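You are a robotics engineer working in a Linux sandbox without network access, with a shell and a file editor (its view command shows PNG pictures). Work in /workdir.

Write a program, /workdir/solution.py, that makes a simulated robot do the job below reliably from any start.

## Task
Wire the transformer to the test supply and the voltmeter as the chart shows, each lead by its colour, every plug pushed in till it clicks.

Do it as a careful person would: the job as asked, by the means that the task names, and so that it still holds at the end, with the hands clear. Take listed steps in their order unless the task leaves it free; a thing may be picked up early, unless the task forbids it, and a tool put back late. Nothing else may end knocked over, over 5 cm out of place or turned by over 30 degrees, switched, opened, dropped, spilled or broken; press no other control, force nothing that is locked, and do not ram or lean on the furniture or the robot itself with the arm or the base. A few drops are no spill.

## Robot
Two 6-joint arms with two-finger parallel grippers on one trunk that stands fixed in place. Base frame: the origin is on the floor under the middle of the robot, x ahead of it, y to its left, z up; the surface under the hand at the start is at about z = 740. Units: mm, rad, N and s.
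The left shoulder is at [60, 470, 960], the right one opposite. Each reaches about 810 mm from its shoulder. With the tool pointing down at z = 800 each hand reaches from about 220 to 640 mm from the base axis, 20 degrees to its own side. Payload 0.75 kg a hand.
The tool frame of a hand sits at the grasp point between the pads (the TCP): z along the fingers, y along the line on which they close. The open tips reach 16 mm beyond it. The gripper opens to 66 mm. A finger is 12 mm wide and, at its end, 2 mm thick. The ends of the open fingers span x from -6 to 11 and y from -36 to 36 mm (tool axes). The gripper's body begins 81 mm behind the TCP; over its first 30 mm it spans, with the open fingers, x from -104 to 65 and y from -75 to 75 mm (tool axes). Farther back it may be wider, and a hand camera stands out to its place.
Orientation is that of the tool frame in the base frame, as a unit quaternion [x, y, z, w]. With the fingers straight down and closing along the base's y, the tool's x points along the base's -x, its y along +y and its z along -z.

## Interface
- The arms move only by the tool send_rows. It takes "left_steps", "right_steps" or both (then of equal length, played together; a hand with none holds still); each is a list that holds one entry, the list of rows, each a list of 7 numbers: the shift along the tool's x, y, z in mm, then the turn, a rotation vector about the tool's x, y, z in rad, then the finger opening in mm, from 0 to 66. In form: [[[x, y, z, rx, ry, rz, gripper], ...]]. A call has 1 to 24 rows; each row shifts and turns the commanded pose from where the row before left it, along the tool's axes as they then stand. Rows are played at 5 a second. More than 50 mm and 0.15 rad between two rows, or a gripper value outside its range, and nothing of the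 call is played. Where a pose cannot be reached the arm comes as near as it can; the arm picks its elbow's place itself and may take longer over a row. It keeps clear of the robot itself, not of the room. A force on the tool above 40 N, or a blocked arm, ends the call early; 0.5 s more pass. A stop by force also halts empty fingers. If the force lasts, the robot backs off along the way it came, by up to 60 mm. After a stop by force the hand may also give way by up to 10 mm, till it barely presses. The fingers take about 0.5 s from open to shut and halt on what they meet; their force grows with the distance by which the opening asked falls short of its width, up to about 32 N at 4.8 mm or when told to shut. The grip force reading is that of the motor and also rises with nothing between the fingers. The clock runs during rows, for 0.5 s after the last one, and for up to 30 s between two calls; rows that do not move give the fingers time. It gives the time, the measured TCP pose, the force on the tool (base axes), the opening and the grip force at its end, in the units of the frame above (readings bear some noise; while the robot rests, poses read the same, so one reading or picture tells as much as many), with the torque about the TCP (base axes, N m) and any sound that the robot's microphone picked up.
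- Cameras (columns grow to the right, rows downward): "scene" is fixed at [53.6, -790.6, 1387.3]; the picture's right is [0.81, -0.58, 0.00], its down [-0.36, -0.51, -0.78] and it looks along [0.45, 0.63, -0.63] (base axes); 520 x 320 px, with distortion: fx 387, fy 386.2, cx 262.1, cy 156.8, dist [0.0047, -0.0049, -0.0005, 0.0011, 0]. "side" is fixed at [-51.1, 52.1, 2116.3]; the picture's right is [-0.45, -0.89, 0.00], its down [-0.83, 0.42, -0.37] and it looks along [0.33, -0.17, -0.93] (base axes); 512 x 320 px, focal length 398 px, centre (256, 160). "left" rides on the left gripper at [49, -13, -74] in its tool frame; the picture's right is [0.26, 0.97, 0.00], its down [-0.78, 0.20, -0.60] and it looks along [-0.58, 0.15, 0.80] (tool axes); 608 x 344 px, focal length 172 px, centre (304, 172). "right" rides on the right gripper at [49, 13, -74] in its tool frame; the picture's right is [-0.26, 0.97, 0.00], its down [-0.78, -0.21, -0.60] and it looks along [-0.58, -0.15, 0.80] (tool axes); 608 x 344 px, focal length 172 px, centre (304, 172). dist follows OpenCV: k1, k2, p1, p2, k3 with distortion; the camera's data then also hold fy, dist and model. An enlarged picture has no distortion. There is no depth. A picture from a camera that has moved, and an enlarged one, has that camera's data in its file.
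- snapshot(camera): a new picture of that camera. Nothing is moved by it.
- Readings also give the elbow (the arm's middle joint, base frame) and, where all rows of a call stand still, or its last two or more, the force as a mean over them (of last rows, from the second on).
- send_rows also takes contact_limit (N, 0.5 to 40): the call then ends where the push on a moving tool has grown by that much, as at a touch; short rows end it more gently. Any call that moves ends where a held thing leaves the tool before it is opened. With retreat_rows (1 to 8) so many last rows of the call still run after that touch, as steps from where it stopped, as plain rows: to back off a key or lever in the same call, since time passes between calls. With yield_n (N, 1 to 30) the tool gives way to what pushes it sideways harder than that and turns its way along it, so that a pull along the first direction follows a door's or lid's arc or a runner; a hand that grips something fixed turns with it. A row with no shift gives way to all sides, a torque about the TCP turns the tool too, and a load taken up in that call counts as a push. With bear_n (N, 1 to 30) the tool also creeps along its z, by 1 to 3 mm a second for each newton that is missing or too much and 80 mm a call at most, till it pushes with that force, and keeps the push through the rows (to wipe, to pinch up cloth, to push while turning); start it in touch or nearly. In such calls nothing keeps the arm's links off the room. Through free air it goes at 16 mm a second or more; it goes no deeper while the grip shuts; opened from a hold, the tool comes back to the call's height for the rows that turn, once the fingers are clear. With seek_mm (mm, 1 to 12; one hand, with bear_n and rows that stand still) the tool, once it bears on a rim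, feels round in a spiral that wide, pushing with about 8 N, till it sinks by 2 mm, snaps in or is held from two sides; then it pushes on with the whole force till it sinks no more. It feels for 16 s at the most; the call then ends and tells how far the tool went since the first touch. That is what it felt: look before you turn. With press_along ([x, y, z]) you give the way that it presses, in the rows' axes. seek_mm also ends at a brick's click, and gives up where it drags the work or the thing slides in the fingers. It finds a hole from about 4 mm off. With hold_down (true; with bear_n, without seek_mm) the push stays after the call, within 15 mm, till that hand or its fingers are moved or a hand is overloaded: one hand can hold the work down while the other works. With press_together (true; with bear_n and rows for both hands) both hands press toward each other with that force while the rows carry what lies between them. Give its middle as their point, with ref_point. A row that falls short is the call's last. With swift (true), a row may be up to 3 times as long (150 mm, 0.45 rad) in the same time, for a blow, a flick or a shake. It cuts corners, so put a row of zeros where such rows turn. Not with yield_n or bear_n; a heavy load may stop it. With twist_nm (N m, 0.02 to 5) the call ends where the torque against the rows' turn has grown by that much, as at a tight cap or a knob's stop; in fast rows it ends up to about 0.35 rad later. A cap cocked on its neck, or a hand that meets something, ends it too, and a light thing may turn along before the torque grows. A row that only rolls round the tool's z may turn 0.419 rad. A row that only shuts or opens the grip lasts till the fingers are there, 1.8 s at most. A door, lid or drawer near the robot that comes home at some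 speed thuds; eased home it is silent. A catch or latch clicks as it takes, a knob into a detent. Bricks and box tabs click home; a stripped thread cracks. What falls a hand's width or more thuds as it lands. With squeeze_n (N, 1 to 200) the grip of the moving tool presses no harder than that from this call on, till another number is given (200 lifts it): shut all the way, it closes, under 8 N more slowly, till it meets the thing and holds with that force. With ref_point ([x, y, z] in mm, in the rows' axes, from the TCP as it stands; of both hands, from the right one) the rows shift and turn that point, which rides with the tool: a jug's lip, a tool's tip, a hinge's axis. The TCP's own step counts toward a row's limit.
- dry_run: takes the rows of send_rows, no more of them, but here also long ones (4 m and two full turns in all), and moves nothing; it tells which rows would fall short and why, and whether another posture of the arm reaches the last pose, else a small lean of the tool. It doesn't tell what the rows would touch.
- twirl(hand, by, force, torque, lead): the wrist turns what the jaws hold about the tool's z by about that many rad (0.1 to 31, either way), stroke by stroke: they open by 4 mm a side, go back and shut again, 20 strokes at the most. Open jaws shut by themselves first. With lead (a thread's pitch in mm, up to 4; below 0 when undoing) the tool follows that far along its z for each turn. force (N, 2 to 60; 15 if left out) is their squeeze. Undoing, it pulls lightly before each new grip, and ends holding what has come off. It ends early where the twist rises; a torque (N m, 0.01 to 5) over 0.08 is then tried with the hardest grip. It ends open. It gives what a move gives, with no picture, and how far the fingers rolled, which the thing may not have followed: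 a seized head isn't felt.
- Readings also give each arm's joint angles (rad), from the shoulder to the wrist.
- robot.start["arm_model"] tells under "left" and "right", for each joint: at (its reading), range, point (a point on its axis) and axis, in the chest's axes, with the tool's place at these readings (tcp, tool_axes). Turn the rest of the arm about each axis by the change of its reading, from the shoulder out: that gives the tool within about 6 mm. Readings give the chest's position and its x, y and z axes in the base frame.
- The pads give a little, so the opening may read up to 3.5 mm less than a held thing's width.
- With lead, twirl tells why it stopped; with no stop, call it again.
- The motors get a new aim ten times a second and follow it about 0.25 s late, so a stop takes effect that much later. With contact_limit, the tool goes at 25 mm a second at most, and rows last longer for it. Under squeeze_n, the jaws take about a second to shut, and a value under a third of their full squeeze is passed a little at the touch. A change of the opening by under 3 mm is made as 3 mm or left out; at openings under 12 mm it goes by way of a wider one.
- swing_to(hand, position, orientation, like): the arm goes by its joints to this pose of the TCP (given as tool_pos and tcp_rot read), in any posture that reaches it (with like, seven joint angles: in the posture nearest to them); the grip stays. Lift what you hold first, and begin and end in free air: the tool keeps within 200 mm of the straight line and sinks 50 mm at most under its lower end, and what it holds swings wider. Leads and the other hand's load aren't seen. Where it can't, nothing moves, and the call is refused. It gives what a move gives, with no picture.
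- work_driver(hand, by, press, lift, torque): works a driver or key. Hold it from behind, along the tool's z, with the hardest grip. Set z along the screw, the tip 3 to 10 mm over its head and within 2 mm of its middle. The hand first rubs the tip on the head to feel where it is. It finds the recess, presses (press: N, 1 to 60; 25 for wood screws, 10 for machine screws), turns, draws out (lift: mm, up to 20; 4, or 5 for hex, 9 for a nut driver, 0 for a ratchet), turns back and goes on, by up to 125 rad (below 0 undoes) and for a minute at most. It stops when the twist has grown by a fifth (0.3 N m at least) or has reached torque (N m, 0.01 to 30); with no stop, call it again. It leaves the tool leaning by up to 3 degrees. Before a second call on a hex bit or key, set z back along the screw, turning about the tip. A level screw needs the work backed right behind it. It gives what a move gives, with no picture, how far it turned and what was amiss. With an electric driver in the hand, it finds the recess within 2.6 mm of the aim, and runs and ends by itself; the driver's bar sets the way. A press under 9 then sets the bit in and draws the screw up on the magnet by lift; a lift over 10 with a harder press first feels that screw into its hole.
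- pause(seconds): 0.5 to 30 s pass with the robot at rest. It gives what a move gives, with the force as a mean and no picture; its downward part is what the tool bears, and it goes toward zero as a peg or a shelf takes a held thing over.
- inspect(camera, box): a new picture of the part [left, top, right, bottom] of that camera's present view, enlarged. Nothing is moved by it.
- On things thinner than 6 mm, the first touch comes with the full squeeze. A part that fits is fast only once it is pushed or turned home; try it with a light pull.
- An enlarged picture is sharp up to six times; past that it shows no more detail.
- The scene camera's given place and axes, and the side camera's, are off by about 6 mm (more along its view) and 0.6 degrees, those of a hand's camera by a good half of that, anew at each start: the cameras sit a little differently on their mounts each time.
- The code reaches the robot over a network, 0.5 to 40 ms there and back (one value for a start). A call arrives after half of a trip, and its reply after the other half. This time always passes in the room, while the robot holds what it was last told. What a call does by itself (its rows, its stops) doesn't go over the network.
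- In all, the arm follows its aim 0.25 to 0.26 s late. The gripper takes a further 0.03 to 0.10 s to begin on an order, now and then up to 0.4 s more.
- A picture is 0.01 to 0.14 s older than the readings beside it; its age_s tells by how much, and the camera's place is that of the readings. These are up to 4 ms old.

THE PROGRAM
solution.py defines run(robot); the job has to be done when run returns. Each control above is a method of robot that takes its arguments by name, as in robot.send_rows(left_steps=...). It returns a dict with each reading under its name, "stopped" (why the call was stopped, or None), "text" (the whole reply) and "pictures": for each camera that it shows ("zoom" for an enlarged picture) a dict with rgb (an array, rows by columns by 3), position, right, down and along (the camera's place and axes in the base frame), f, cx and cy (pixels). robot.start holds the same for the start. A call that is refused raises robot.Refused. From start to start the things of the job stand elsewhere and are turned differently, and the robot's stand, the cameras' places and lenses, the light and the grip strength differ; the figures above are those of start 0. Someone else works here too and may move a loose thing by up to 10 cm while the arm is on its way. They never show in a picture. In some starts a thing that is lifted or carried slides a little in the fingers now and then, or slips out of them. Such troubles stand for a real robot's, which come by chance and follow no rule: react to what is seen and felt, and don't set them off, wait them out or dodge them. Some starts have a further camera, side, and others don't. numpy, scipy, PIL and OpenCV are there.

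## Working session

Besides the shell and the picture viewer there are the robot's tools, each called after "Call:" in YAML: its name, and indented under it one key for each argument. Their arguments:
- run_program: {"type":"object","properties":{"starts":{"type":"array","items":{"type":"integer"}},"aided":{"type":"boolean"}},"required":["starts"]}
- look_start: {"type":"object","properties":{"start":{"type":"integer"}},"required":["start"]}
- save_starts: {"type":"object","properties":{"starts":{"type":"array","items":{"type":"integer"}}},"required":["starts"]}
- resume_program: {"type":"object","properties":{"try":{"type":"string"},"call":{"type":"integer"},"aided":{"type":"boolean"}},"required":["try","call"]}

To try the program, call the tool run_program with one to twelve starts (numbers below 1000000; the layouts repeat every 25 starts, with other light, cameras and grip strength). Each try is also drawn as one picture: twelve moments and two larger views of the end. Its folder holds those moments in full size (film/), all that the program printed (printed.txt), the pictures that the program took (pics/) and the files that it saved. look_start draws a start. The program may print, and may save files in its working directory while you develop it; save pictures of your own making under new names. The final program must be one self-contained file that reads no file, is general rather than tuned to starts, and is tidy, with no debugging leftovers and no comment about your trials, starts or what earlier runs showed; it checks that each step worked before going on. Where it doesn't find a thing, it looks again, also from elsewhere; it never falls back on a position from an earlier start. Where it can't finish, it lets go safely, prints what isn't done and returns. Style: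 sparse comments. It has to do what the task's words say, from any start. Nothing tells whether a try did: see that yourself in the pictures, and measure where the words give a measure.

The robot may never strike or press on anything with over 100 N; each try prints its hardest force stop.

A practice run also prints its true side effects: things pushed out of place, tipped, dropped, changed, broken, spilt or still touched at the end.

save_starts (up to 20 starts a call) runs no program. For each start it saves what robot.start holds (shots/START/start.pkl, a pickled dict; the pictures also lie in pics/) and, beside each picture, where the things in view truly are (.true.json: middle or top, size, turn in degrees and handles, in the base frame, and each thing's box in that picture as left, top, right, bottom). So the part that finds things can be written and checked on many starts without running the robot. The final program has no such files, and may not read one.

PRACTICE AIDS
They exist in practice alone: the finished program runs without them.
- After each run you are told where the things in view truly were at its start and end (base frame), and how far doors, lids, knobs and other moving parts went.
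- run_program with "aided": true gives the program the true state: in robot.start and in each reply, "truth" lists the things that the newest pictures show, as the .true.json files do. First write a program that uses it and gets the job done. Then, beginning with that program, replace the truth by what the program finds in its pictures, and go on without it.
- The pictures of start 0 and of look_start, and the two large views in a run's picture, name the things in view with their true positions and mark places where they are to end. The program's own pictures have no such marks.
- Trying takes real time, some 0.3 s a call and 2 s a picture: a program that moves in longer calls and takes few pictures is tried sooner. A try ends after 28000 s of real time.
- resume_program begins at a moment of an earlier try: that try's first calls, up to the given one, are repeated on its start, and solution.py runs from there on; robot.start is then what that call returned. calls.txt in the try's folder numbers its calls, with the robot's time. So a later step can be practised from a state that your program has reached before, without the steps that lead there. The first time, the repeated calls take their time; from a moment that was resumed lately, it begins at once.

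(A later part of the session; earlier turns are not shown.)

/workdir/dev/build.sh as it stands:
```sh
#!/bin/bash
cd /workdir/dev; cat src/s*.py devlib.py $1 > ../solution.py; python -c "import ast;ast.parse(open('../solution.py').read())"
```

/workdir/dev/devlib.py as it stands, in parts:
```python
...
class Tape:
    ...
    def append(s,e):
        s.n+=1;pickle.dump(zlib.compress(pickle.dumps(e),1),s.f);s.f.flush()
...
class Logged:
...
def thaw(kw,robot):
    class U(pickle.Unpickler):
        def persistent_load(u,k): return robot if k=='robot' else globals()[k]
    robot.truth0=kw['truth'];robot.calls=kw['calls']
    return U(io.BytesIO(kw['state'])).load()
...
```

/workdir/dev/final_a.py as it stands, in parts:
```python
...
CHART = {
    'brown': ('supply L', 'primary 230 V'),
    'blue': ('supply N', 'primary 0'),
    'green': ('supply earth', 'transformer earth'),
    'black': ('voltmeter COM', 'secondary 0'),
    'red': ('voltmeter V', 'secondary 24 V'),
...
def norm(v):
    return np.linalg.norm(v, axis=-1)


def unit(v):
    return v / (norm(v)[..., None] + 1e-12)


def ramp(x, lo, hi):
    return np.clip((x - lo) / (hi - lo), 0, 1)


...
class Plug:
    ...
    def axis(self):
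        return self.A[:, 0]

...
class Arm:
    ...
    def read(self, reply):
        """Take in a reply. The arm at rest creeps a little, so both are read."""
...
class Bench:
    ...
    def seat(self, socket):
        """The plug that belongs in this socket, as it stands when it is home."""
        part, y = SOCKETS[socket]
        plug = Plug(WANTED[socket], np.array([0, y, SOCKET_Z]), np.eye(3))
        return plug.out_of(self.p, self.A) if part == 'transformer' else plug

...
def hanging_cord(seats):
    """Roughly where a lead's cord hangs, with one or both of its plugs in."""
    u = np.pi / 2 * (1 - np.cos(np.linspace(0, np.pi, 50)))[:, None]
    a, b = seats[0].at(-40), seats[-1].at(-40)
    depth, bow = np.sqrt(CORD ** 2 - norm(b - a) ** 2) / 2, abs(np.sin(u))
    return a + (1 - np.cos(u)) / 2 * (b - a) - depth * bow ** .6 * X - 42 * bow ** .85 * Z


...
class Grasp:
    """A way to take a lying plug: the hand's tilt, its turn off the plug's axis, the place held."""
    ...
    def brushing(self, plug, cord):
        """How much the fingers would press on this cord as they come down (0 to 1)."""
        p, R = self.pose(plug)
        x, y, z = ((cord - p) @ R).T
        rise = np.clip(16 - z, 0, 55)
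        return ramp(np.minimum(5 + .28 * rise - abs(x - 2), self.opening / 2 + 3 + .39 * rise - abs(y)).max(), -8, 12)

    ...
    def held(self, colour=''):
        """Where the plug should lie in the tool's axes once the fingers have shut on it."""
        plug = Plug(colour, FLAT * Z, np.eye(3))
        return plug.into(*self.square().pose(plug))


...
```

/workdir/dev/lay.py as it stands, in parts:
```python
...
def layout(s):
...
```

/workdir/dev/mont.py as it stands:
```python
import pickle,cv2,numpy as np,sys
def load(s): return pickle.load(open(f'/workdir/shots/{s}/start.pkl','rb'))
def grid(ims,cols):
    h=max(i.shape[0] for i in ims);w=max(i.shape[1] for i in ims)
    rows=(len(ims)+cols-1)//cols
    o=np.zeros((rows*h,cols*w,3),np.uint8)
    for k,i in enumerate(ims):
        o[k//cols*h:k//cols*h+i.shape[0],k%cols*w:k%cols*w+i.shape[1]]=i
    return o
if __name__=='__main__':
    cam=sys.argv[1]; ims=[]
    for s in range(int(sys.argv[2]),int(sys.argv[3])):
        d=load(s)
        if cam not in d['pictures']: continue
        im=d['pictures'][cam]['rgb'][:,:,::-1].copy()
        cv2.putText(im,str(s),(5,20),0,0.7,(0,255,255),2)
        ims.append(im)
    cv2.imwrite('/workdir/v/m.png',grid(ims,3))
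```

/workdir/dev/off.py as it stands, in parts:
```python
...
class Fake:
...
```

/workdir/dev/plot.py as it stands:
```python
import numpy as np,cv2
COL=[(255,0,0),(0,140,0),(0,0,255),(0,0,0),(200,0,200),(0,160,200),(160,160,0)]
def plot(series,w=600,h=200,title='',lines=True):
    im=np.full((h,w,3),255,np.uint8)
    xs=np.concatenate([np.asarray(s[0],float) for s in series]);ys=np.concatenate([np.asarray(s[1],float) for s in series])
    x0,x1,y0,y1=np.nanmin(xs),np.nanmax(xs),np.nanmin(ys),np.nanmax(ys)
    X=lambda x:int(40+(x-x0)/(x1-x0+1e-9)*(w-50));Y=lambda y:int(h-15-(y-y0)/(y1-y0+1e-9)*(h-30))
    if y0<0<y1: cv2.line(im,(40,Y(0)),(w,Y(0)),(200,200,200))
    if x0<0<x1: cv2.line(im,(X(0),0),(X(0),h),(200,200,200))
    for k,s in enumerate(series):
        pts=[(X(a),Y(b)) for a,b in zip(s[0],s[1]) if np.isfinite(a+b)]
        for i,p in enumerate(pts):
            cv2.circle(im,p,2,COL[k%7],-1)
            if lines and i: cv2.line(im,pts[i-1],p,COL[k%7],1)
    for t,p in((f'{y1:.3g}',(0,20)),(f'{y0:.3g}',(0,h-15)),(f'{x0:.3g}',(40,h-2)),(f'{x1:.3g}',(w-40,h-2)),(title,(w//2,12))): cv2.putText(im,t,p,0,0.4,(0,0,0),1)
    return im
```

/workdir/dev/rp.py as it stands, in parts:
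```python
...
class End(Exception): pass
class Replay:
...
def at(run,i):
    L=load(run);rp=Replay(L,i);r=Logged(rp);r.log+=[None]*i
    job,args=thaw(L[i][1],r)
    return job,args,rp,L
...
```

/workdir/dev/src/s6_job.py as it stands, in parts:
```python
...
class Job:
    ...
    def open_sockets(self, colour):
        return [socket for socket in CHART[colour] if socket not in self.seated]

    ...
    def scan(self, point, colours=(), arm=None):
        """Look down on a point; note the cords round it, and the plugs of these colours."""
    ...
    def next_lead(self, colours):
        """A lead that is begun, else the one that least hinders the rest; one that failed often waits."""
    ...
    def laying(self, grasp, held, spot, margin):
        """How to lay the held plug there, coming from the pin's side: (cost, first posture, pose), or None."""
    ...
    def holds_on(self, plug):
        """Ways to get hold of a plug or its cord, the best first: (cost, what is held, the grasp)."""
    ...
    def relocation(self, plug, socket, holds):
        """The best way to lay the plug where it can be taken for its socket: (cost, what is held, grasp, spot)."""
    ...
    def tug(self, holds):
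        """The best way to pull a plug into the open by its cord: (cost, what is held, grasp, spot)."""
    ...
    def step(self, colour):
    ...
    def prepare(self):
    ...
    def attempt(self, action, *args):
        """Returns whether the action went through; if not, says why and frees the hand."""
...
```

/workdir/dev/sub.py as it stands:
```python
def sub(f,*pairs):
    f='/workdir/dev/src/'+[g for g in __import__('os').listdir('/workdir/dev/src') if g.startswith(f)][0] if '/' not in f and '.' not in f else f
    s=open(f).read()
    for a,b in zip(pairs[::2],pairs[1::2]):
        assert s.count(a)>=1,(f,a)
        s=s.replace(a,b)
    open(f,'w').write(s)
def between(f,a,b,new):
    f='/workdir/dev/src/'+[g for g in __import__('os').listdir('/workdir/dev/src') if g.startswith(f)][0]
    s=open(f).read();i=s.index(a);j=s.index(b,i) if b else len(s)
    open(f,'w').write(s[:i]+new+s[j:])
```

View /workdir/v/m.png

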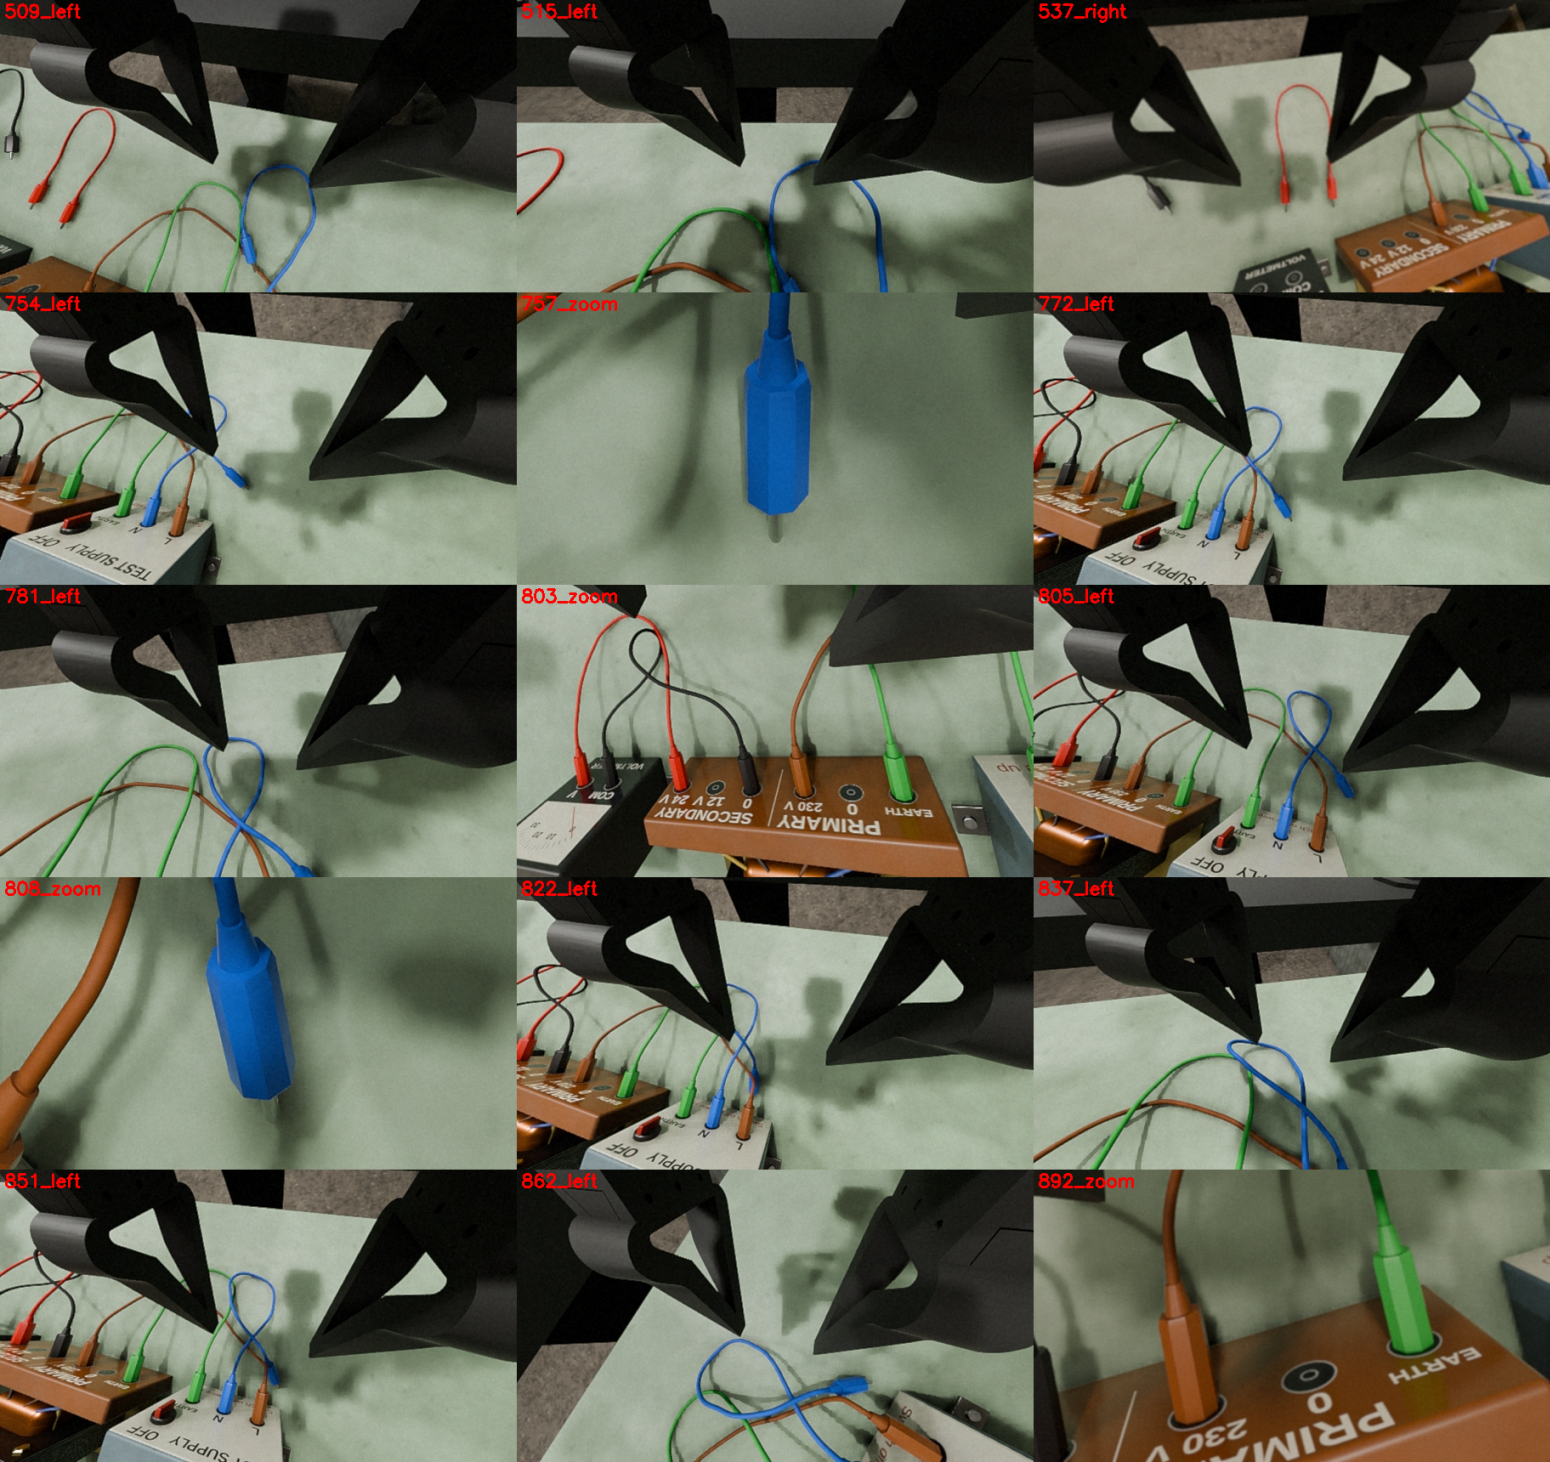

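```bash
cd /workdir/dev; cat h2.py; python h2.py 031 032 033 039 040 2>&1 | cut -c1-220 | head -80; cat off.py
```

```text
import os,re,sys
rows=[]
for run in sorted(os.listdir('../runs')):
    if run<(sys.argv[1] if len(sys.argv)>1 else '025') or run[:3] in('032','034','035'): continue
    txt=open(f'../runs/{run}/printed.txt').read();out=[]
    for l in txt.split('\n'):
        m=re.match(r'(brown|blue|green|red|black) \[(.*?)\] (\S+) c(\S+) -> (.*?) (None|\()',l)
        if m: out.append({'brown':'N','blue':'B','green':'G','red':'R','black':'K'}[m[1]]+('%d'%min(9,float(m[4])*10) if float(m[4])>.25 else ''))
        elif l.startswith(' relocate') and out: out[-1]+='r'
        elif l.startswith('setback') and out: out[-1]+='s' if 'slipped' in l else 'p' if 'click' in l else '!'
        elif l.startswith('  STOP') and '40 N' in l and out: out[-1]+='F'
        elif l.startswith('REOPEN'): out.append('OPEN')
    rows.append((int(run[9:])%25,run[:3],' '.join(out),'' if 'done: all' in txt else ' <<<' if 'not done' in txt else ' cut'))
for r in sorted(rows): print(*r)
0 039 N N G8 G B B R R Kr K K 
0 041  
1 039 N N G4 G Bs B9 B R R K K 
2 031 N N G G B5 B R R K K 
2 040 N N G G B B R R K K 
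3 040 N N G G B B R R K4 K 
4 031 N N9 B B R R G G  cut
4 039 N N7! N Bs B3s B3 B R R G Gr G K K 
4 041  
5 040 N N G9! G9r G G B B R R K K 
5 041  
6 031 B B G G N9 N9s N9! N9r N9r  cut
6 033 N N G G B B R R K4 K 
6 040 N N B B G G R R K8 K 
7 031 B3 B G4 Gr G N9! N Nr! N! N! N! R R K K N! N! N! N!  <<<
7 033 N N B B G3 Gr G R R  cut
7 039 N N B B G Gr G R R3 K K 
7 041  
8 031 N N G G9 B B R9 R K K 
8 040 N N! N G G9 B B R R K K 
9 040 N N G G B B! Br B R R K K 
9 041  
10 031 N6 N G G B9 B6 R9 R9 K5 K 
10 033 N7 N G9 G B8 B R R  cut
10 039 G G N N B9 B R R K9 K 
11 033 N N G8 G B9! B B9r! Br! B5rF! B R R K K 
11 037 B9! B9r B B3r B  cut
11 039 N N G3 G B9! B9r B B9r! B9! B R R K K 
11 041   <<<
12 040 N N B B G G R R K K 
13 033 N N Gs G G B9 B R R K K 
13 040 N N G G B9 B R R K K 
14 031 N N G G B4 B R3 R K K 
14 040 N N G G B B R R K K 
15 031 B B N N9! N9! N9 G G R3 R K4 K 
15 033 N N G G B B R R K6 K 
15 040 N N G G B B R R K5 K9! K 
15 041  
16 039 N N G G B B R R3 K K 
17 033 N N Bs B B G G R R Kp K 
17 040 N N B B G G R R K K 
18 031 Ns N N B B9 G G R R K K 
18 040 N N B B9 G Gr G R R K K 
18 041  
19 031 B B3 N5 N R9 R G G K K 
19 033 R R9 N N B B G! G4r G3r G Gr GrF! K K G6F 
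19 038 R9  cut
19 039 N N B! B4r B9! B B R R G G K K 
19 041  
20 033 N N B6F! B9 B G G K K R R4 
20 036 B4! B6r B B  cut
20 039 N N B9 B G Gp K K R R! R 
20 041  
21 041  
22 031 N3 N9 G G B7 B4 R  cut
22 033 N N G G B B R  cut
22 039 N N G G B B R R K K 
23 033 N N B4F! B5 B G G R R K K 
23 039 N N B9 B G G R R K K 
23 041  
24 031 G5 G N6 N3! N7 B B R9 R K K 
24 033 Npppppp G G B B  cut
24 039 N N G9 G B B R R K K 
import glob,pickle,sys,time
for f in sorted(glob.glob('/workdir/dev/src/s*.py')): exec(compile(open(f).read(),f,'exec'))
from mont import grid
from plot import plot
np.set_printoptions(precision=2,suppress=True,linewidth=220)
OFFLINE=True
def load(run):
    import os,zlib
    if os.path.exists(f'/workdir/runs/{run}/log.pkl'): return pickle.load(open(f'/workdir/runs/{run}/log.pkl','rb'))
    L=[];f=open(f'/workdir/runs/{run}/log.bin','rb')
    try:
        while 1: L.append(pickle.loads(zlib.decompress(pickle.load(f))))
    except (EOFError,pickle.UnpicklingError): return L
class Fake:
    def __init__(s,L): s.start=L[0][2]
def lags(run):
    L=load(run);A={h:Arm(Fake(L),h) for h in('left','right')};cmd={h:None for h in A};out=[]
    for i,(n,kw,r) in enumerate(L):
        if n=='swing_to': h=kw['hand'];cmd[h]=(np.array(kw['position']),Rotation.from_quat(kw['orientation']).as_matrix());dq=None
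        elif n=='send_rows':
            h='left' if 'left_steps' in kw else 'right'
            if cmd[h] is None: A[h].read(r);continue
            p,R=cmd[h];hist=[(p,R)]
            for row in kw[h+'_steps'][0]: p=p+R@row[:3];R=R@rot(np.array(row[3:6]));hist.append((p,R))
            cmd[h]=(p,R)
        else: continue
        a=A[h];a.cal[:]=0;q0=a.q.copy();a.read(r)
        if r['stopped'] or 'as far' in r['text']: cmd[h]=None;continue
        aim=a.nearest(*cmd[h])
        if aim is None: continue
        out.append((i,n,h,a.q.copy(),a.q-q0,aim-a.q,np.array(r[h+'_force'])))
    return out
```

```bash
cd /workdir/dev; ls ../shots | tr '\n' ' '; cat lay.py | head -30; cat h3.py h4.py | head -60
```

```text
0 1 10 11 12 13 14 15 16 17 18 19 2 20 21 22 23 24 3 4 5 6 7 8 9 exec(open('off.py').read())
import json
def layout(s):
    T={}
    for f in glob.glob(f'/workdir/shots/{s}/pics/*.true.json'):
        for t in json.load(open(f))['things']: T[(t['name'],tuple(np.round(t['centre'])))]=t
    T=list(T.values());tr=[t for t in T if 'transf' in t['name']][0];o=np.array(tr['centre'])+[-68,-3.5,0];o[2]=740
    out={c:[] for c in CHART}
    for t in T:
        if t['name'].endswith('plug'):
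            A=rz(np.radians(t['yaw']+90));out[t['name'].split()[0]].append(Plug(t['name'].split()[0],np.array(t['centre'])-o+13.2*A[:,0],A))
    return out,o
if __name__=='__main__':
  C=dict(brown=(20,70,140),blue=(255,60,0),green=(0,170,0),black=(0,0,0),red=(0,0,255));ims=[]
  for s in range(25):
    im=np.full((150,420,3),235,np.uint8);px=lambda P:(int(210-P[1]*.45),int(12-P[0]*.45))
    lay,o=layout(s)
    for c,(a,b) in CHART.items():
        y0,y1=SOCKETS[a][1],SOCKETS[b][1];u=np.linspace(0,np.pi,40)
        cord=np.c_[-40-np.sqrt(21000-.25*(y1-y0)**2)*np.sin(u)**.6,y0+(y1-y0)*(1-np.cos(u))/2]
        cv2.polylines(im,[np.array([px(p) for p in [(0,y0),*np.nan_to_num(cord,nan=-40),(0,y1)]])],0,tuple(int(.25*v+.75*235) for v in C[c]),1)
    for c,ps in lay.items():
        for p in ps: cv2.line(im,px(p.at(0)),px(p.at(-30)),C[c],5);cv2.line(im,px(p.at(13)),px(p.at(-150)),C[c],1)
        if len(ps)==2: cv2.line(im,px(ps[0].at(-150)),px(ps[1].at(-150)),C[c],1)
    cv2.line(im,(0,12),(420,12),(90,90,90),1);cv2.putText(im,f'{s} o={o[0]:.0f},{o[1]:.0f}',(2,140),0,.45,(0,0,0),1);cv2.rectangle(im,(0,0),(419,149),(0,0,0),1);ims.append(im)
  cv2.imwrite('../v/m.png',grid(ims,4))
exec(open('rp.py').read())
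L=load('031_start4007');idx=[i for i,(n,kw,r) in enumerate(L) if n=='check' and kw['name']=='step' and i>600][0]
job,args,rp,L=at('031_start4007',idx)
job.find('brown');plug=job.loose['brown'][0]
for dx, dy in ((-70, 0), (0, -130), (0, 130)): job.scan(plug.at(-15) + [dx, dy, 0])
pl=along_cord(job.cords['brown'],plug);print([(p,t.at(p)[:2].round().tolist()) for p,t in pl])
for h in job.holds_on(plug)[:8]: print('%.1f'%h[0],h[2].place,h[2].arm.side,h[2].tilt,h[2].skew,h[2].forward)
im=draw_map(job,[t.at(p) for p,t in pl]);cv2.imwrite('../v/m.png',im)
exec(open('lay.py').read().split("if __name__")[0])
L=load('031_start4007');job=Job(Fake(L));N={'brown':'N','blue':'B','green':'G','red':'R','black':'K'}
C=dict(brown=(20,70,140),blue=(255,60,0),green=(0,170,0),black=(0,0,0),red=(0,0,255));ims=[]
for s in range(25):
    job.loose,o=layout(s);cs=list(CHART);order=[]
    while cs: c=job.next_lead(cs);order.append(N[c]);cs.remove(c)
    t=' '.join('%s%s %.1f'%(N[a],N[b],job.hindrance(a,b)) for a,b in itertools.permutations(CHART,2) if job.hindrance(a,b)>.15)
    print(s,''.join(order),t)
```

```bash
cd /workdir/dev; python lay.py; sed -i "s/load('031_start4007')/load('040_start2202')/" h4.py; python h4.py
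```

```text
0 NGBRK NB 0.3 NG 0.9 BN 4.0 BG 1.7 GN 2.7 KG 1.5 KR 3.1 RK 0.8
1 NGBRK NB 1.1 NG 0.6 BN 4.0 BG 2.0 GN 4.0 KG 0.7 KR 4.0 RK 1.0
2 NGBRK NB 0.7 NG 0.6 BN 4.2 BG 0.6 GN 4.1 KG 2.0 KR 4.0 RK 2.0
3 NGBRK NB 0.3 NG 1.1 BN 4.0 BG 0.7 GN 3.0 KG 2.0 KR 4.0 RK 2.5
4 NBRGK NB 0.6 NG 1.5 BN 4.9 BG 0.5 GN 4.0 GB 1.4 GR 2.0 KG 2.8 KR 2.6 RG 0.7
5 NGBRK NG 0.6 BN 4.0 BG 1.3 GN 4.4 KG 0.9 KR 4.0
6 NGBRK NB 1.2 NG 1.2 BN 4.0 GN 3.3 KG 2.8 KR 4.4 RG 0.6 RK 2.8
7 NBGRK NB 1.8 NG 1.1 BN 4.0 GN 2.9 KG 3.0 KR 2.6 RG 1.2
8 NGBRK NG 1.5 BN 1.6 BG 2.3 GN 3.3 KG 1.0 KR 4.0 RK 1.1
9 NGBRK NB 0.4 NG 0.5 BN 4.0 BG 0.3 GN 3.1 KG 2.0 KR 4.0
10 NGBRK NB 0.9 NG 1.2 BN 2.0 BG 1.0 GN 3.1 KG 2.0 KR 2.5 RK 2.3
11 NGBRK NB 1.2 NG 0.9 BN 4.0 BG 0.5 GN 3.7 GB 0.2 KG 2.1 KR 4.0
12 NBGRK BN 4.0 GN 3.0 KG 2.0 KR 4.2
13 NGBRK NB 1.5 NG 0.6 BN 4.0 BG 0.5 GN 3.6 KG 2.0 KR 3.0
14 NGBRK NB 0.9 NG 0.3 BN 1.3 BG 4.0 GN 3.2 KR 4.0 RK 0.9
15 NGBRK NB 1.3 NG 0.7 BN 4.0 BG 0.6 GN 5.0 KG 2.5 KR 4.0 RK 1.9
16 NGBRK NG 0.4 BN 4.0 BG 0.4 GN 3.4 KG 2.0 KR 3.6 RK 0.3
17 NBGRK NB 0.5 NG 0.4 BN 4.0 GN 4.5 KG 2.4 KR 4.1 RG 0.5
18 NBGRK NG 0.8 BN 4.0 GN 3.8 KG 3.0 KR 3.1 RG 1.3
19 RNBGK NB 1.4 NG 0.6 BN 4.0 GN 3.2 GR 1.8 KG 2.6 KR 2.0 RG 0.7
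20 NBGKR NB 0.7 NG 1.4 BN 4.0 BG 0.2 GN 3.5 GB 0.5 KG 2.8 KR 2.5 RG 0.3 RK 3.7
21 NGBRK NG 1.4 BN 2.0 BG 2.2 GN 2.8 KN 0.5 KG 2.5 KR 4.0 RK 0.3
22 NGBRK NG 0.6 BN 4.0 BG 0.8 GN 3.5 KG 0.9 KR 4.0
23 NBGRK NB 0.6 NG 0.4 BN 4.0 GN 4.2 GB 0.2 KG 2.2 KR 2.8 RG 0.3
24 NGBRK NG 1.2 BN 4.0 BG 1.6 GN 3.0 KG 2.4 KR 4.0 RK 0.6
```

View /workdir/v/m.png

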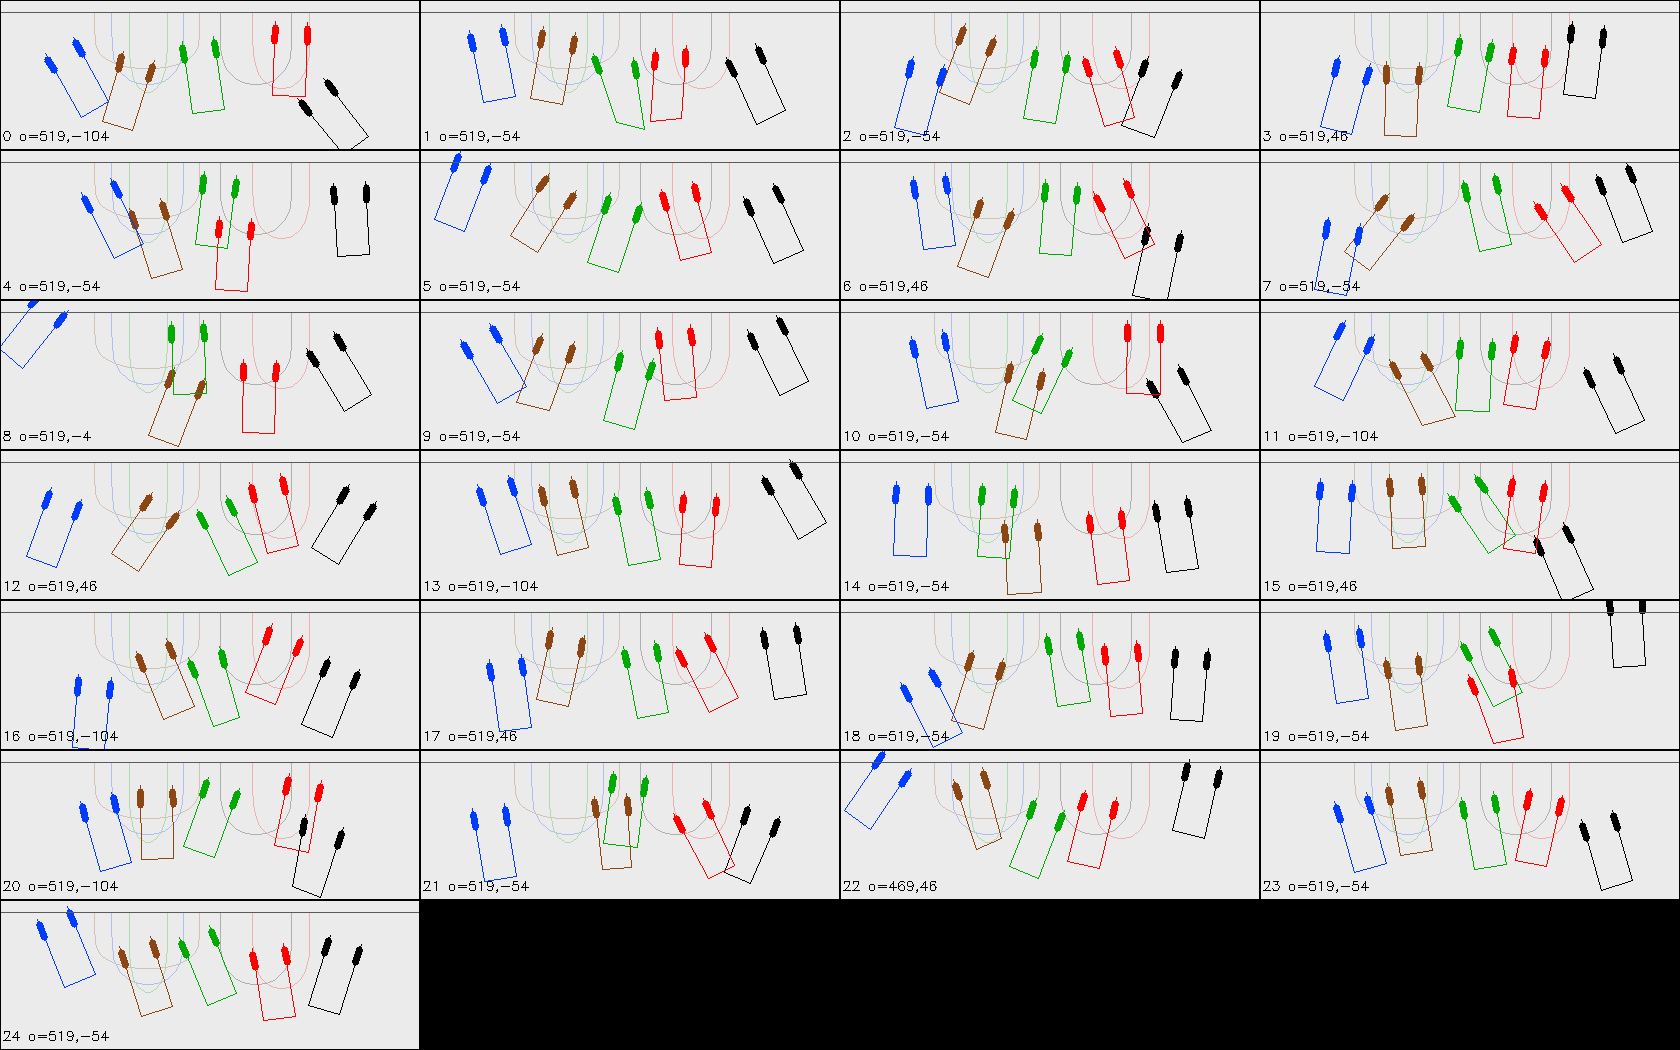

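```bash
cd /workdir/dev; cat > h5.py <<'E'
exec(open('lay.py').read().split("if __name__")[0])
L=load('040_start2202');job=Job(Fake(L));N={'brown':'N','blue':'B','green':'G','red':'R','black':'K'}
for s in range(25):
    job.loose,o=layout(s);cs=list(CHART);out=[]
    while cs:
        c=job.next_lead(cs);cs.remove(c);cord=hanging_cord([job.bench.seat(k) for k in CHART[c]])
        for d in cs:
            for p in job.loose[d]:
                dist=norm(cord[:,:2]-p.at(-25)[:2]);k=dist.argmin()
                if dist[k]<38:
                    t=unit((cord[min(k+1,49)]-cord[max(k-1,0)])[:2])
                    out.append('%s>%s(%.0f,%.0f y%.0f) d%.0f z%.0f a%.0f b%.1f'%(N[c],N[d],*p.p[:2],p.yaw,dist[k],cord[k,2],np.degrees(np.arccos(abs(t@p.axis[:2]))),Grasp(job.arms[0],30).brushing(p,cord)))
    print(s,' | '.join(out))
E
python h5.py; cat rp.py
```

```text
0 N>B(-68,298 y29) d36 z35 a10 b0.1 | N>G(-78,60 y8) d7 z17 a69 b0.8
1 N>B(-40,283 y11) d23 z41 a5 b0.8 | N>G(-104,78 y19) d11 z13 a89 b0.2 | R>K(-112,-219 y24) d18 z25 a43 b0.3
2 N>G(-89,32 y-10) d14 z22 a40 b0.5 | R>K(-112,-213 y-21) d5 z20 a7 b0.8
3 N>G(-63,23 y-10) d4 z30 a21 b1.0 | R>K(-34,-226 y-7) d3 z46 a7 b1.0
4 N>B(-80,279 y27) d25 z30 a4 b0.4 | N>G(-35,14 y-7) d6 z43 a3 b1.0
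5 N>G(-80,47 y-18) d5 z17 a43 b0.9
6 N>B(-36,231 y8) d27 z41 a2 b0.7 | N>G(-53,10 y-5) d14 z37 a9 b0.9 | R>K(-150,-216 y-13) d25 z13 a32 b0.1
7 N>G(-53,12 y13) d19 z37 a27 b0.4
8 N>G(-32,14 y2) d10 z45 a4 b1.0 | R>K(-92,-221 y31) d16 z30 a43 b0.5
9 N>G(-97,20 y-15) d26 z22 a35 b0.1
10 N>B(-52,235 y12) d21 z30 a19 b0.9 | N>G(-60,22 y-24) d4 z33 a0 b1.0
11 N>B(-30,283 y-25) d38 z46 a26 b0.0 | N>B(-61,218 y-25) d18 z25 a69 b1.0 | N>G(-69,22 y-4) d10 z30 a27 b0.7
12 
13 N>B(-41,266 y18) d3 z41 a12 b1.0 | N>G(-83,32 y11) d15 z25 a55 b0.3
14 N>B(-60,270 y-2) d20 z35 a21 b0.6 | N>G(-66,79 y-4) d27 z13 a66 b0.3 | R>K(-98,-234 y9) d23 z28 a24 b0.4
15 N>B(-54,261 y-3) d10 z35 a22 b0.9 | N>G(-80,42 y34) d11 z28 a71 b0.2 | R>K(-176,-147 y23) d29 z6 a63 b0.0 | R>K(-147,-213 y24) d30 z15 a63 b0.0
16 N>G(-114,43 y20) d35 z17 a81 b0.0
17 N>B(-108,240 y8) d27 z17 a53 b0.0 | N>G(-89,12 y11) d35 z28 a48 b0.0
18 N>G(-61,7 y9) d25 z35 a28 b0.3
19 R>G(-44,-49 y27) d35 z43 a26 b0.8 | N>B(-44,246 y8) d11 z37 a6 b1.0 | N>G(-76,15 y27) d29 z30 a58 b0.0
20 N>B(-79,215 y16) d13 z13 a54 b0.8 | N>G(-47,7 y-20) d9 z39 a10 b1.0 | K>R(-38,-174 y-12) d13 z45 a11 b1.0
21 N>G(-33,38 y-8) d18 z43 a4 b1.0
22 N>G(-93,36 y-21) d12 z20 a35 b0.6
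23 N>B(-81,227 y16) d5 z17 a45 b0.8 | N>G(-92,17 y10) d33 z25 a54 b0.0
24 N>G(-70,62 y22) d13 z22 a72 b1.0 | N>G(-43,-4 y22) d37 z41 a28 b0.0 | R>K(-64,-263 y-17) d35 z39 a13 b0.5
exec(open('off.py').read())
exec(open('devlib.py').read())
class End(Exception): pass
class Replay:
    class Refused(Exception): pass
    def __init__(s,L,i): s.L=L;s.i=i;s.start=L[0][2];s.stop=10**9
    def __getattr__(s,name):
        def call(**kw):
            s.i+=1
            while s.L[s.i][2] is None: s.i+=1
            if s.L[s.i][0]!=name or s.i>s.stop: raise End(f'{s.i} {name} vs {s.L[s.i][0]}')
            return s.L[s.i][2]
        return call
def at(run,i):
    L=load(run);rp=Replay(L,i);r=Logged(rp);r.log+=[None]*i
    job,args=thaw(L[i][1],r)
    return job,args,rp,L
def draw_map(job,extra=()):
    im=np.full(MAP_POINTS.shape[:2]+(3,),220,np.uint8)
    C=dict(brown=(20,70,140),blue=(255,60,0),green=(0,170,0),black=(0,0,0),red=(0,0,255))
    for c,m in job.cords.items(): im[m]=C[c]
    im=cv2.resize(im,None,fx=2,fy=2,interpolation=0)
    px=lambda P:(int((P[1]-MAP_Y)/MAP_STEP*2),int((P[0]-MAP_X)/MAP_STEP*2))
    for lo,hi in job.boxes(): cv2.rectangle(im,px(lo),px(hi),(120,120,120),1)
    for c,ps in job.loose.items():
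        for p in ps: cv2.arrowedLine(im,px(p.at(-30)),px(p.at(13)),(255,0,255),1)
    for P in extra: cv2.circle(im,px(P),3,(0,200,255),-1)
    return im[:480,250:1450][::-1,::-1].copy()
```

```bash
cd /workdir/runs; for r in 039_start1100 040_start2213 039_start1116 039_start1120 039_start1111 033_start311 039_start1119 039_start1123 039_start1104 040_start2209; do echo == $r; grep -h "^blue\|^green\|relocate\|setback" $r/printed.txt | cut -c1-110; done
```

```text
== 039_start1100
green [-92.  58.   6.] 9 c0.8 -> transformer earth ('right', 30, 0) t 160.6 244
green [-79.  -8.   8.] -23 c0.0 -> supply earth ('right', 30, 0) t 217.6 336
blue [-59. 280.   7.] 54 c0.0 -> supply N ('left', 30, -24) t 287.0 454
blue [-115.  349.    7.] 61 c0.0 -> primary 0 ('left', 30, 0) t 340.6 539
 relocate 3.2 right 0 -20 True -8 [-209.7  -208.84    5.98] 38 -> [ -75.   -300.      6.47] 836
== 040_start2213
green [-97.  29.   7.] 12 c0.0 -> transformer earth ('right', 30, 0) t 160.9 249
green [-79. -32.   6.] -31 c0.0 -> supply earth ('right', 30, 0) t 231.3 368
blue [-55. 261.   7.] 19 c1.0 -> supply N ('left', 30, 0) t 294.2 472
blue [-78. 329.   8.] 19 c0.0 -> primary 0 ('left', 30, 0) t 345.9 557
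== 039_start1116
green [-127.   38.    6.] 21 c0.0 -> transformer earth ('right', 30, 0) t 172.4 267
green [-96. -22.   6.] -35 c0.0 -> supply earth ('left', 35, -16) t 226.9 356
blue [-173.  221.    7.] -5 c0.0 -> supply N ('left', 20, -24) t 288.9 449
blue [-135.  313.    6.] 48 c0.0 -> primary 0 ('left', 30, 0) t 345.2 538
== 039_start1120
blue [-93. 211.   6.] 17 c1.0 -> supply N ('left', 30, 0) t 157.7 247
blue [-100.  295.    7.] 27 c0.0 -> primary 0 ('left', 30, 0) t 214.5 334
green [-60.  10.   7.] -20 c0.2 -> transformer earth ('right', 30, 8) t 272.7 419
green [-82. -52.   7.] -38 c0.0 -> supply earth ('right', 30, 0) t 341.5 539
setback: the plug did not click into supply earth
setback: the fingers do not get down to the red plug
== 039_start1111
green [-59.  49.   8.] -35 c0.3 -> supply earth ('left', 35, -8) t 173.6 263
green [-91. -22.   7.] -54 c0.0 -> transformer earth ('right', 30, 16) t 233.9 349
blue [-74. 223.   7.] -25 c1.0 -> supply N ('left', 30, 8) t 287.0 430
setback: the fingers do not get down to the blue plug
blue [-73. 227.   7.] -22 c1.0 -> supply N ('left', 30, 8) t 305.2 452
 relocate 3.2 left 15 0 True -59.3 [-115.51  244.28    5.96] -22 -> [-100.    320.      6.47] 461
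blue [-48. 287.   8.] -33 c0.0 -> supply N ('left', 30, 24) t 339.6 490
blue [-88. 221.   7.] 40 c1.0 -> primary 0 ('right', 35, 8) t 393.1 576
 relocate 15.2 left 15 0 True -99.3 [-164.04  184.71    6.08] 10 -> [-50.   340.     6.47] 585
setback: the fingers shut to 0.0 mm, not on the blue lead
blue [-85. 218.   7.] 46 c1.0 -> primary 0 ('right', 35, 24) t 434.9 636
setback: the fingers do not get down to the blue plug
blue [-53. 206.   7.] 16 c0.2 -> primary 0 ('left', 30, 8) t 463.9 658
== 033_start311
green [-61.  49.   7.] -35 c0.8 -> supply earth ('left', 35, -8) t 181.6 270
green [-93. -19.   7.] -54 c0.0 -> transformer earth ('right', 30, 16) t 239.4 351
blue [-75. 223.   7.] -24 c1.0 -> supply N ('left', 25, 0) t 294.9 440
setback: the fingers do not get down to the blue plug
blue [-45. 288.   8.] -25 c0.0 -> supply N ('left', 30, 16) t 312.1 461
blue [-54. 217.   7.] 29 c1.0 -> primary 0 ('left', 30, -8) t 364.7 547
 relocate 16.5 left 30 -20 True -18 [-57.86 214.28   6.86] 29 -> [-100.    300.      6.47] 556
setback: the fingers shut to 5.9 mm, not on the blue lead
blue [-43. 217.  10.] 178 c0.1 -> primary 0 None t 394.3 576
 relocate 21.2 left 25 0 False -8 [-47.87 217.4    9.74] 178 -> [-100.    340.      6.47] 585
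setback: the blue plug is not where it was
blue [-42. 217.   8.] -1 c0.5 -> primary 0 ('left', 30, 0) t 405.3 594
 relocate 12.0 left 15 0 True -174.3 [-175.79  269.17    5.65] -98 -> [-242.57  176.1     5.65] 603
setback: the lead or the hand caught on something
blue [-46. 194.   7.] -44 c0.0 -> primary 0 ('left', 35, 24) t 457.2 642
== 039_start1119
blue [-58. 244.   6.] 8 c0.0 -> supply N ('left', 30, 0) t 166.8 267
setback: another cord has got between the fingers
blue [-54. 247.   7.] 17 c0.4 -> supply N ('left', 30, 0) t 185.7 291
 relocate 4.3 left 0 0 True -99.3 [-137.77  227.38    5.41] 17 -> [-100.    360.      6.47] 300
blue [-82. 334.   8.] -37 c0.9 -> supply N ('left', 30, -24) t 220.6 329
setback: the fingers do not get down to the blue plug
blue [-114.  322.    7.] -16 c0.0 -> supply N ('left', 30, 16) t 240.2 351
blue [-79. 326.   7.] 23 c0.0 -> primary 0 ('left', 30, 0) t 297.5 446
green [-90.   8.   7.] 28 c0.0 -> transformer earth ('right', 30, 0) t 467.4 710
green [-56. -43.   6.] -27 c0.0 -> supply earth ('left', 35, -16) t 526.4 807
== 039_start1123
blue [-96. 223.   7.] 16 c1.0 -> supply N ('left', 30, 0) t 194.6 302
blue [-103.  303.    8.] 33 c0.0 -> primary 0 ('left', 30, 0) t 255.2 397
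green [-106.   14.    6.] 10 c0.1 -> transformer earth ('left', 30, -24) t 317.1 489
green [-91. -49.   6.] -39 c0.0 -> supply earth ('left', 35, -8) t 387.3 586
== 039_start1104
setback: the fingers do not get down to the brown plug
blue [-61. 209.   8.] 26 c0.0 -> supply N ('left', 30, 0) t 198.7 299
setback: the lead slipped out of the fingers
blue [-76. 198.   7.] 25 c0.3 -> supply N ('left', 30, 0) t 223.7 328
setback: the lead slipped out of the fingers
blue [-79. 179.   8.] 15 c0.3 -> supply N ('left', 30, 0) t 246.8 356
blue [-75. 288.   7.] 18 c0.0 -> primary 0 ('left', 30, 0) t 304.3 449
green [-49.  15.   7.] -7 c0.2 -> transformer earth ('left', 35, -16) t 488.3 734
green [-56. -53.   6.] -31 c0.0 -> supply earth None t 571.1 861
 relocate 5.3 right 30 0 True -18 [-60.71 -50.38   5.89] -31 -> [-100.     20.      6.47] 870
green [-106.    6.    7.] -36 c0.0 -> supply earth ('left', 30, 0) t 608.5 897
== 040_start2209
green [-112.   23.    6.] -16 c0.2 -> transformer earth ('left', 30, 0) t 170.4 262
green [-125.  -42.    6.] -50 c0.0 -> supply earth ('left', 35, 0) t 230.5 342
blue [-85. 361.   7.] 49 c0.0 -> supply N ('left', 30, 0) t 300.9 448
blue [-50. 283.   6.] 56 c0.0 -> primary 0 ('left', 35, -24) t 359.3 535
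setback: the fingers shut to 8.9 mm, not on the blue lead
blue [-42. 282.   7.] 57 c0.0 -> primary 0 None t 379.6 556
 relocate 9.4 left 25 35 False -8 [-39.36 286.05   7.34] 57 -> [-100.    340.      6.47] 565
blue [-90. 309.   7.] 52 c0.0 -> primary 0 ('left', 30, 0) t 436.0 595
```

```bash
cd /workdir/dev; python - <<'E'
from sub import sub
sub('s6',"""        ends += [p.at(-40) for p in self.loose[plug.colour] if p is not plug]
""","""        twins = [p for p in self.loose[plug.colour] if p is not plug]
        ends += [twin.at(-40) for twin in twins]
""")
sub('s6',"""            cost += 3 * sum(old.colour""","""            for twin in twins:
                was, *aside = (np.array([plug.at(-40), spot.p, spot.at(-60)]) - twin.p) @ twin.A[:, 1]
                cost += CROSS * ramp(min(np.sign(was) * aside), 45, 15)
            cost += 3 * sum(old.colour""".replace("min(np.sign(was) * aside)","min(np.sign(was) * a for a in aside)"))
E
cat > h6.py <<'E'
exec(open('rp.py').read())
import io,contextlib
for run in sys.argv[1:]:
    txt=open(f'../runs/{run}/printed.txt').read().split('\n');L=load(run)
    steps=[i for i,(n,k,r) in enumerate(L) if n=='check' and k['name']=='step']
    for l in txt:
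        if l.startswith(' relocate'):
            i=max(s for s in steps if s<int(l.split()[-1]))
            rp=Replay(L,i);r=Logged(rp);r.log+=[None]*i
            job,args=thaw(L[i][1],r);print(run,l[:100])
            def rel(plug,socket):
                for dx, dy in ((-70, 0), (0, -130), (0, 130)): job.scan(plug.at(-15) + [dx, dy, 0])
                raise End(plug,socket)
            job.relocate=rel
            try:
                with contextlib.redirect_stdout(io.StringIO()): job.step(*args)
            except End as e:
                if len(e.args)<2: print('  diverged',e);continue
                plug,socket=e.args
            holds=job.holds_on(plug);print('   plug',plug.p[:2].round(),round(plug.yaw),'c%.1f'%plug.crowd,[(p.p[:2].round(),round(p.yaw)) for p in job.loose[plug.colour] if p is not plug])
            for CROSS in (0,3,6):
                b=min(job.relocation(plug,socket,holds),job.tug(holds),key=lambda o:o[0]);g=b[2]
                print('   ',CROSS,'%.1f'%b[0],g.arm.side,g.tilt,g.skew,g.forward,g.place,b[3].p[:2].round())
E
time python h6.py 039_start1111 039_start1119 039_start1100 040_start2205
```

```text
039_start1111  relocate 3.2 left 15 0 True -59.3 [-115.51  244.28    5.96] -22 -> [-100.    320.      6.47] 461
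   plug [-61. 222.] -22 c1.0 [(array([-32., 283.]), -25)]
    0 3.2 left 15 0 True -59.3 [-100.  320.]
    3 3.5 left 0 0 True -69.3 [-130.  260.]
    6 3.5 left 0 0 True -69.3 [-130.  260.]
039_start1111  relocate 15.2 left 15 0 True -99.3 [-164.04  184.71    6.08] 10 -> [-50.   340.     6.47] 585
   plug [-78. 229.] 40 c1.0 []
    0 15.3 left 15 0 True -109.3 [-50. 340.]
    3 15.3 left 15 0 True -109.3 [-50. 340.]
    6 15.3 left 15 0 True -109.3 [-50. 340.]
039_start1119  relocate 4.3 left 0 0 True -99.3 [-137.77  227.38    5.41] 17 -> [-100.    360.      6.47] 300
   plug [-42. 251.] 17 c0.4 [(array([-56., 318.]), 8)]
    0 4.4 left 0 0 True -99.3 [-100.  360.]
    3 4.6 left 15 0 True -99.3 [-50. 160.]
    6 4.6 left 15 0 True -99.3 [-50. 160.]
039_start1100  relocate 3.2 right 0 -20 True -8 [-209.7  -208.84    5.98] 38 -> [ -75.   -300.      6.47] 836
   plug [-203. -204.] 37 c0.0 [(array([-159., -261.]), 38)]
    0 3.2 right 0 -20 True -8 [ -75. -300.]
    3 4.9 right 0 -20 True -8 [-100. -140.]
    6 4.9 right 0 -20 True -8 [-100. -140.]
040_start2205  relocate 3.3 left 15 0 True -69.3 [-147.23   70.38    5.76] -29 -> [-50.   120.     6.47] 264
   plug [-82.  47.] -19 c1.0 [(array([-104.,  -21.]), -18)]
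    0 3.3 left 15 0 True -69.3 [-50. 120.]
    3 3.3 left 15 0 True -69.3 [-50. 120.]
    6 3.3 left 15 0 True -69.3 [-50. 120.]
real	0m32.373s
user	0m30.742s
sys	0m1.103s
```

```bash
cd /workdir/dev; python - <<'E'
from sub import sub
sub('s6',"""        twins = [p for p in self.loose[plug.colour] if p is not plug]
        ends += [twin.at(-40) for twin in twins]
""","""        ends += [p.at(-40) for p in self.loose[plug.colour] if p is not plug]
""")
sub('s6',"""            for twin in twins:
                was, *aside = (np.array([plug.at(-40), spot.p, spot.at(-60)]) - twin.p) @ twin.A[:, 1]
                cost += CROSS * ramp(min(np.sign(was) * a for a in aside), 45, 15)
""","")
sub('s6',"""    def relocation(self, plug, socket, holds):""","""    def swerving(self, plug, spot):
        \"\"\"The cost of moving a plug by its cord: it trails best straight back, and not across its twin.\"\"\"
        cost = abs((spot.p - plug.p) @ plug.A[:, 1]) / 60
        for twin in self.loose[plug.colour]:
            if twin is not plug:
                before, after = (np.array([plug.at(-40), spot.at(-30)]) - twin.p) @ twin.A[:, 1]
                cost += 3 * ramp(np.sign(before) * after, 45, 15)
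        return cost

    def relocation(self, plug, socket, holds):""")
sub('s6',"""            for price, thing, grasp in holds:
                way = self.laying(grasp, grasp.held(), spot, 4) if""","""            for price, thing, grasp in holds:
                price += grasp.by_cord * self.swerving(plug, spot)
                way = self.laying(grasp, grasp.held(), spot, 4) if""")
E
sed -i 's/for CROSS in (0,3,6)/for CROSS in (0,)/' h6.py; python h6.py 039_start1111 039_start1119 039_start1100 040_start2205 040_start2209
cat > exp15.py <<'E'

def main(r):
    import pickle
    s=dict(pickle.load(open('/workdir/shots/11/start.pkl','rb')))
    a=r.snapshot(camera='left');b=r.snapshot(camera='right')
    s.update(b);s['pictures']={**a['pictures'],**b['pictures']};r.start=s;r.log.append(('start',{},s))
    job=Job(r);job.seated=set(SEATED);job.clicked=set(SEATED)
    job.prepare()
    for _ in range(10):
        if not job.open_sockets('blue'): break
        job.tries['blue']+=1;job.attempt(job.step,'blue')
    print(job.open_sockets('blue'))
E
sed -n '465,467p;752,754p' ../runs/041_start33311/calls.txt
```

```text
039_start1111  relocate 3.2 left 15 0 True -59.3 [-115.51  244.28    5.96] -22 -> [-100.    320.      6.47] 461
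   plug [-61. 222.] -22 c1.0 [(array([-32., 283.]), -25)]
    0 3.7 left 0 0 True -69.3 [-130.  260.]
039_start1111  relocate 15.2 left 15 0 True -99.3 [-164.04  184.71    6.08] 10 -> [-50.   340.     6.47] 585
   plug [-78. 229.] 40 c1.0 []
    0 16.5 left 15 0 True -109.3 [-50. 340.]
039_start1119  relocate 4.3 left 0 0 True -99.3 [-137.77  227.38    5.41] 17 -> [-100.    360.      6.47] 300
   plug [-42. 251.] 17 c0.4 [(array([-56., 318.]), 8)]
    0 5.6 left 0 0 True -79.3 [-130.  240.]
039_start1100  relocate 3.2 right 0 -20 True -8 [-209.7  -208.84    5.98] 38 -> [ -75.   -300.      6.47] 836
   plug [-203. -204.] 37 c0.0 [(array([-159., -261.]), 38)]
    0 3.2 right 0 -20 True -8 [ -75. -300.]
040_start2205  relocate 3.3 left 15 0 True -69.3 [-147.23   70.38    5.76] -29 -> [-50.   120.     6.47] 264
   plug [-82.  47.] -19 c1.0 [(array([-104.,  -21.]), -18)]
    0 4.6 left 15 0 True -69.3 [-50. 120.]
040_start2209  relocate 9.4 left 25 35 False -8 [-39.36 286.05   7.34] 57 -> [-100.    340.      6.47] 565
   plug [-35. 293.] 57 c0.0 []
    0 9.4 left 25 35 False -8 [-100.  340.]
465 487.5 s send_rows
466 487.5 s snapshot
467 490.4 s send_rows
752 825.6 s send_rows
753 825.7 s inspect
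754 827.4 s send_rows
```

```bash
cd /workdir/dev; grep -E " (433.9|753.5|847.8) s" ../runs/041_start33311/calls.txt; echo "SEATED=[s for s in WANTED if s!='primary 0']" >> exp15.py; ./build.sh exp15.py
```

```text
424 433.9 s snapshot
700 753.5 s send_rows
701 753.5 s snapshot
772 847.8 s snapshot
```

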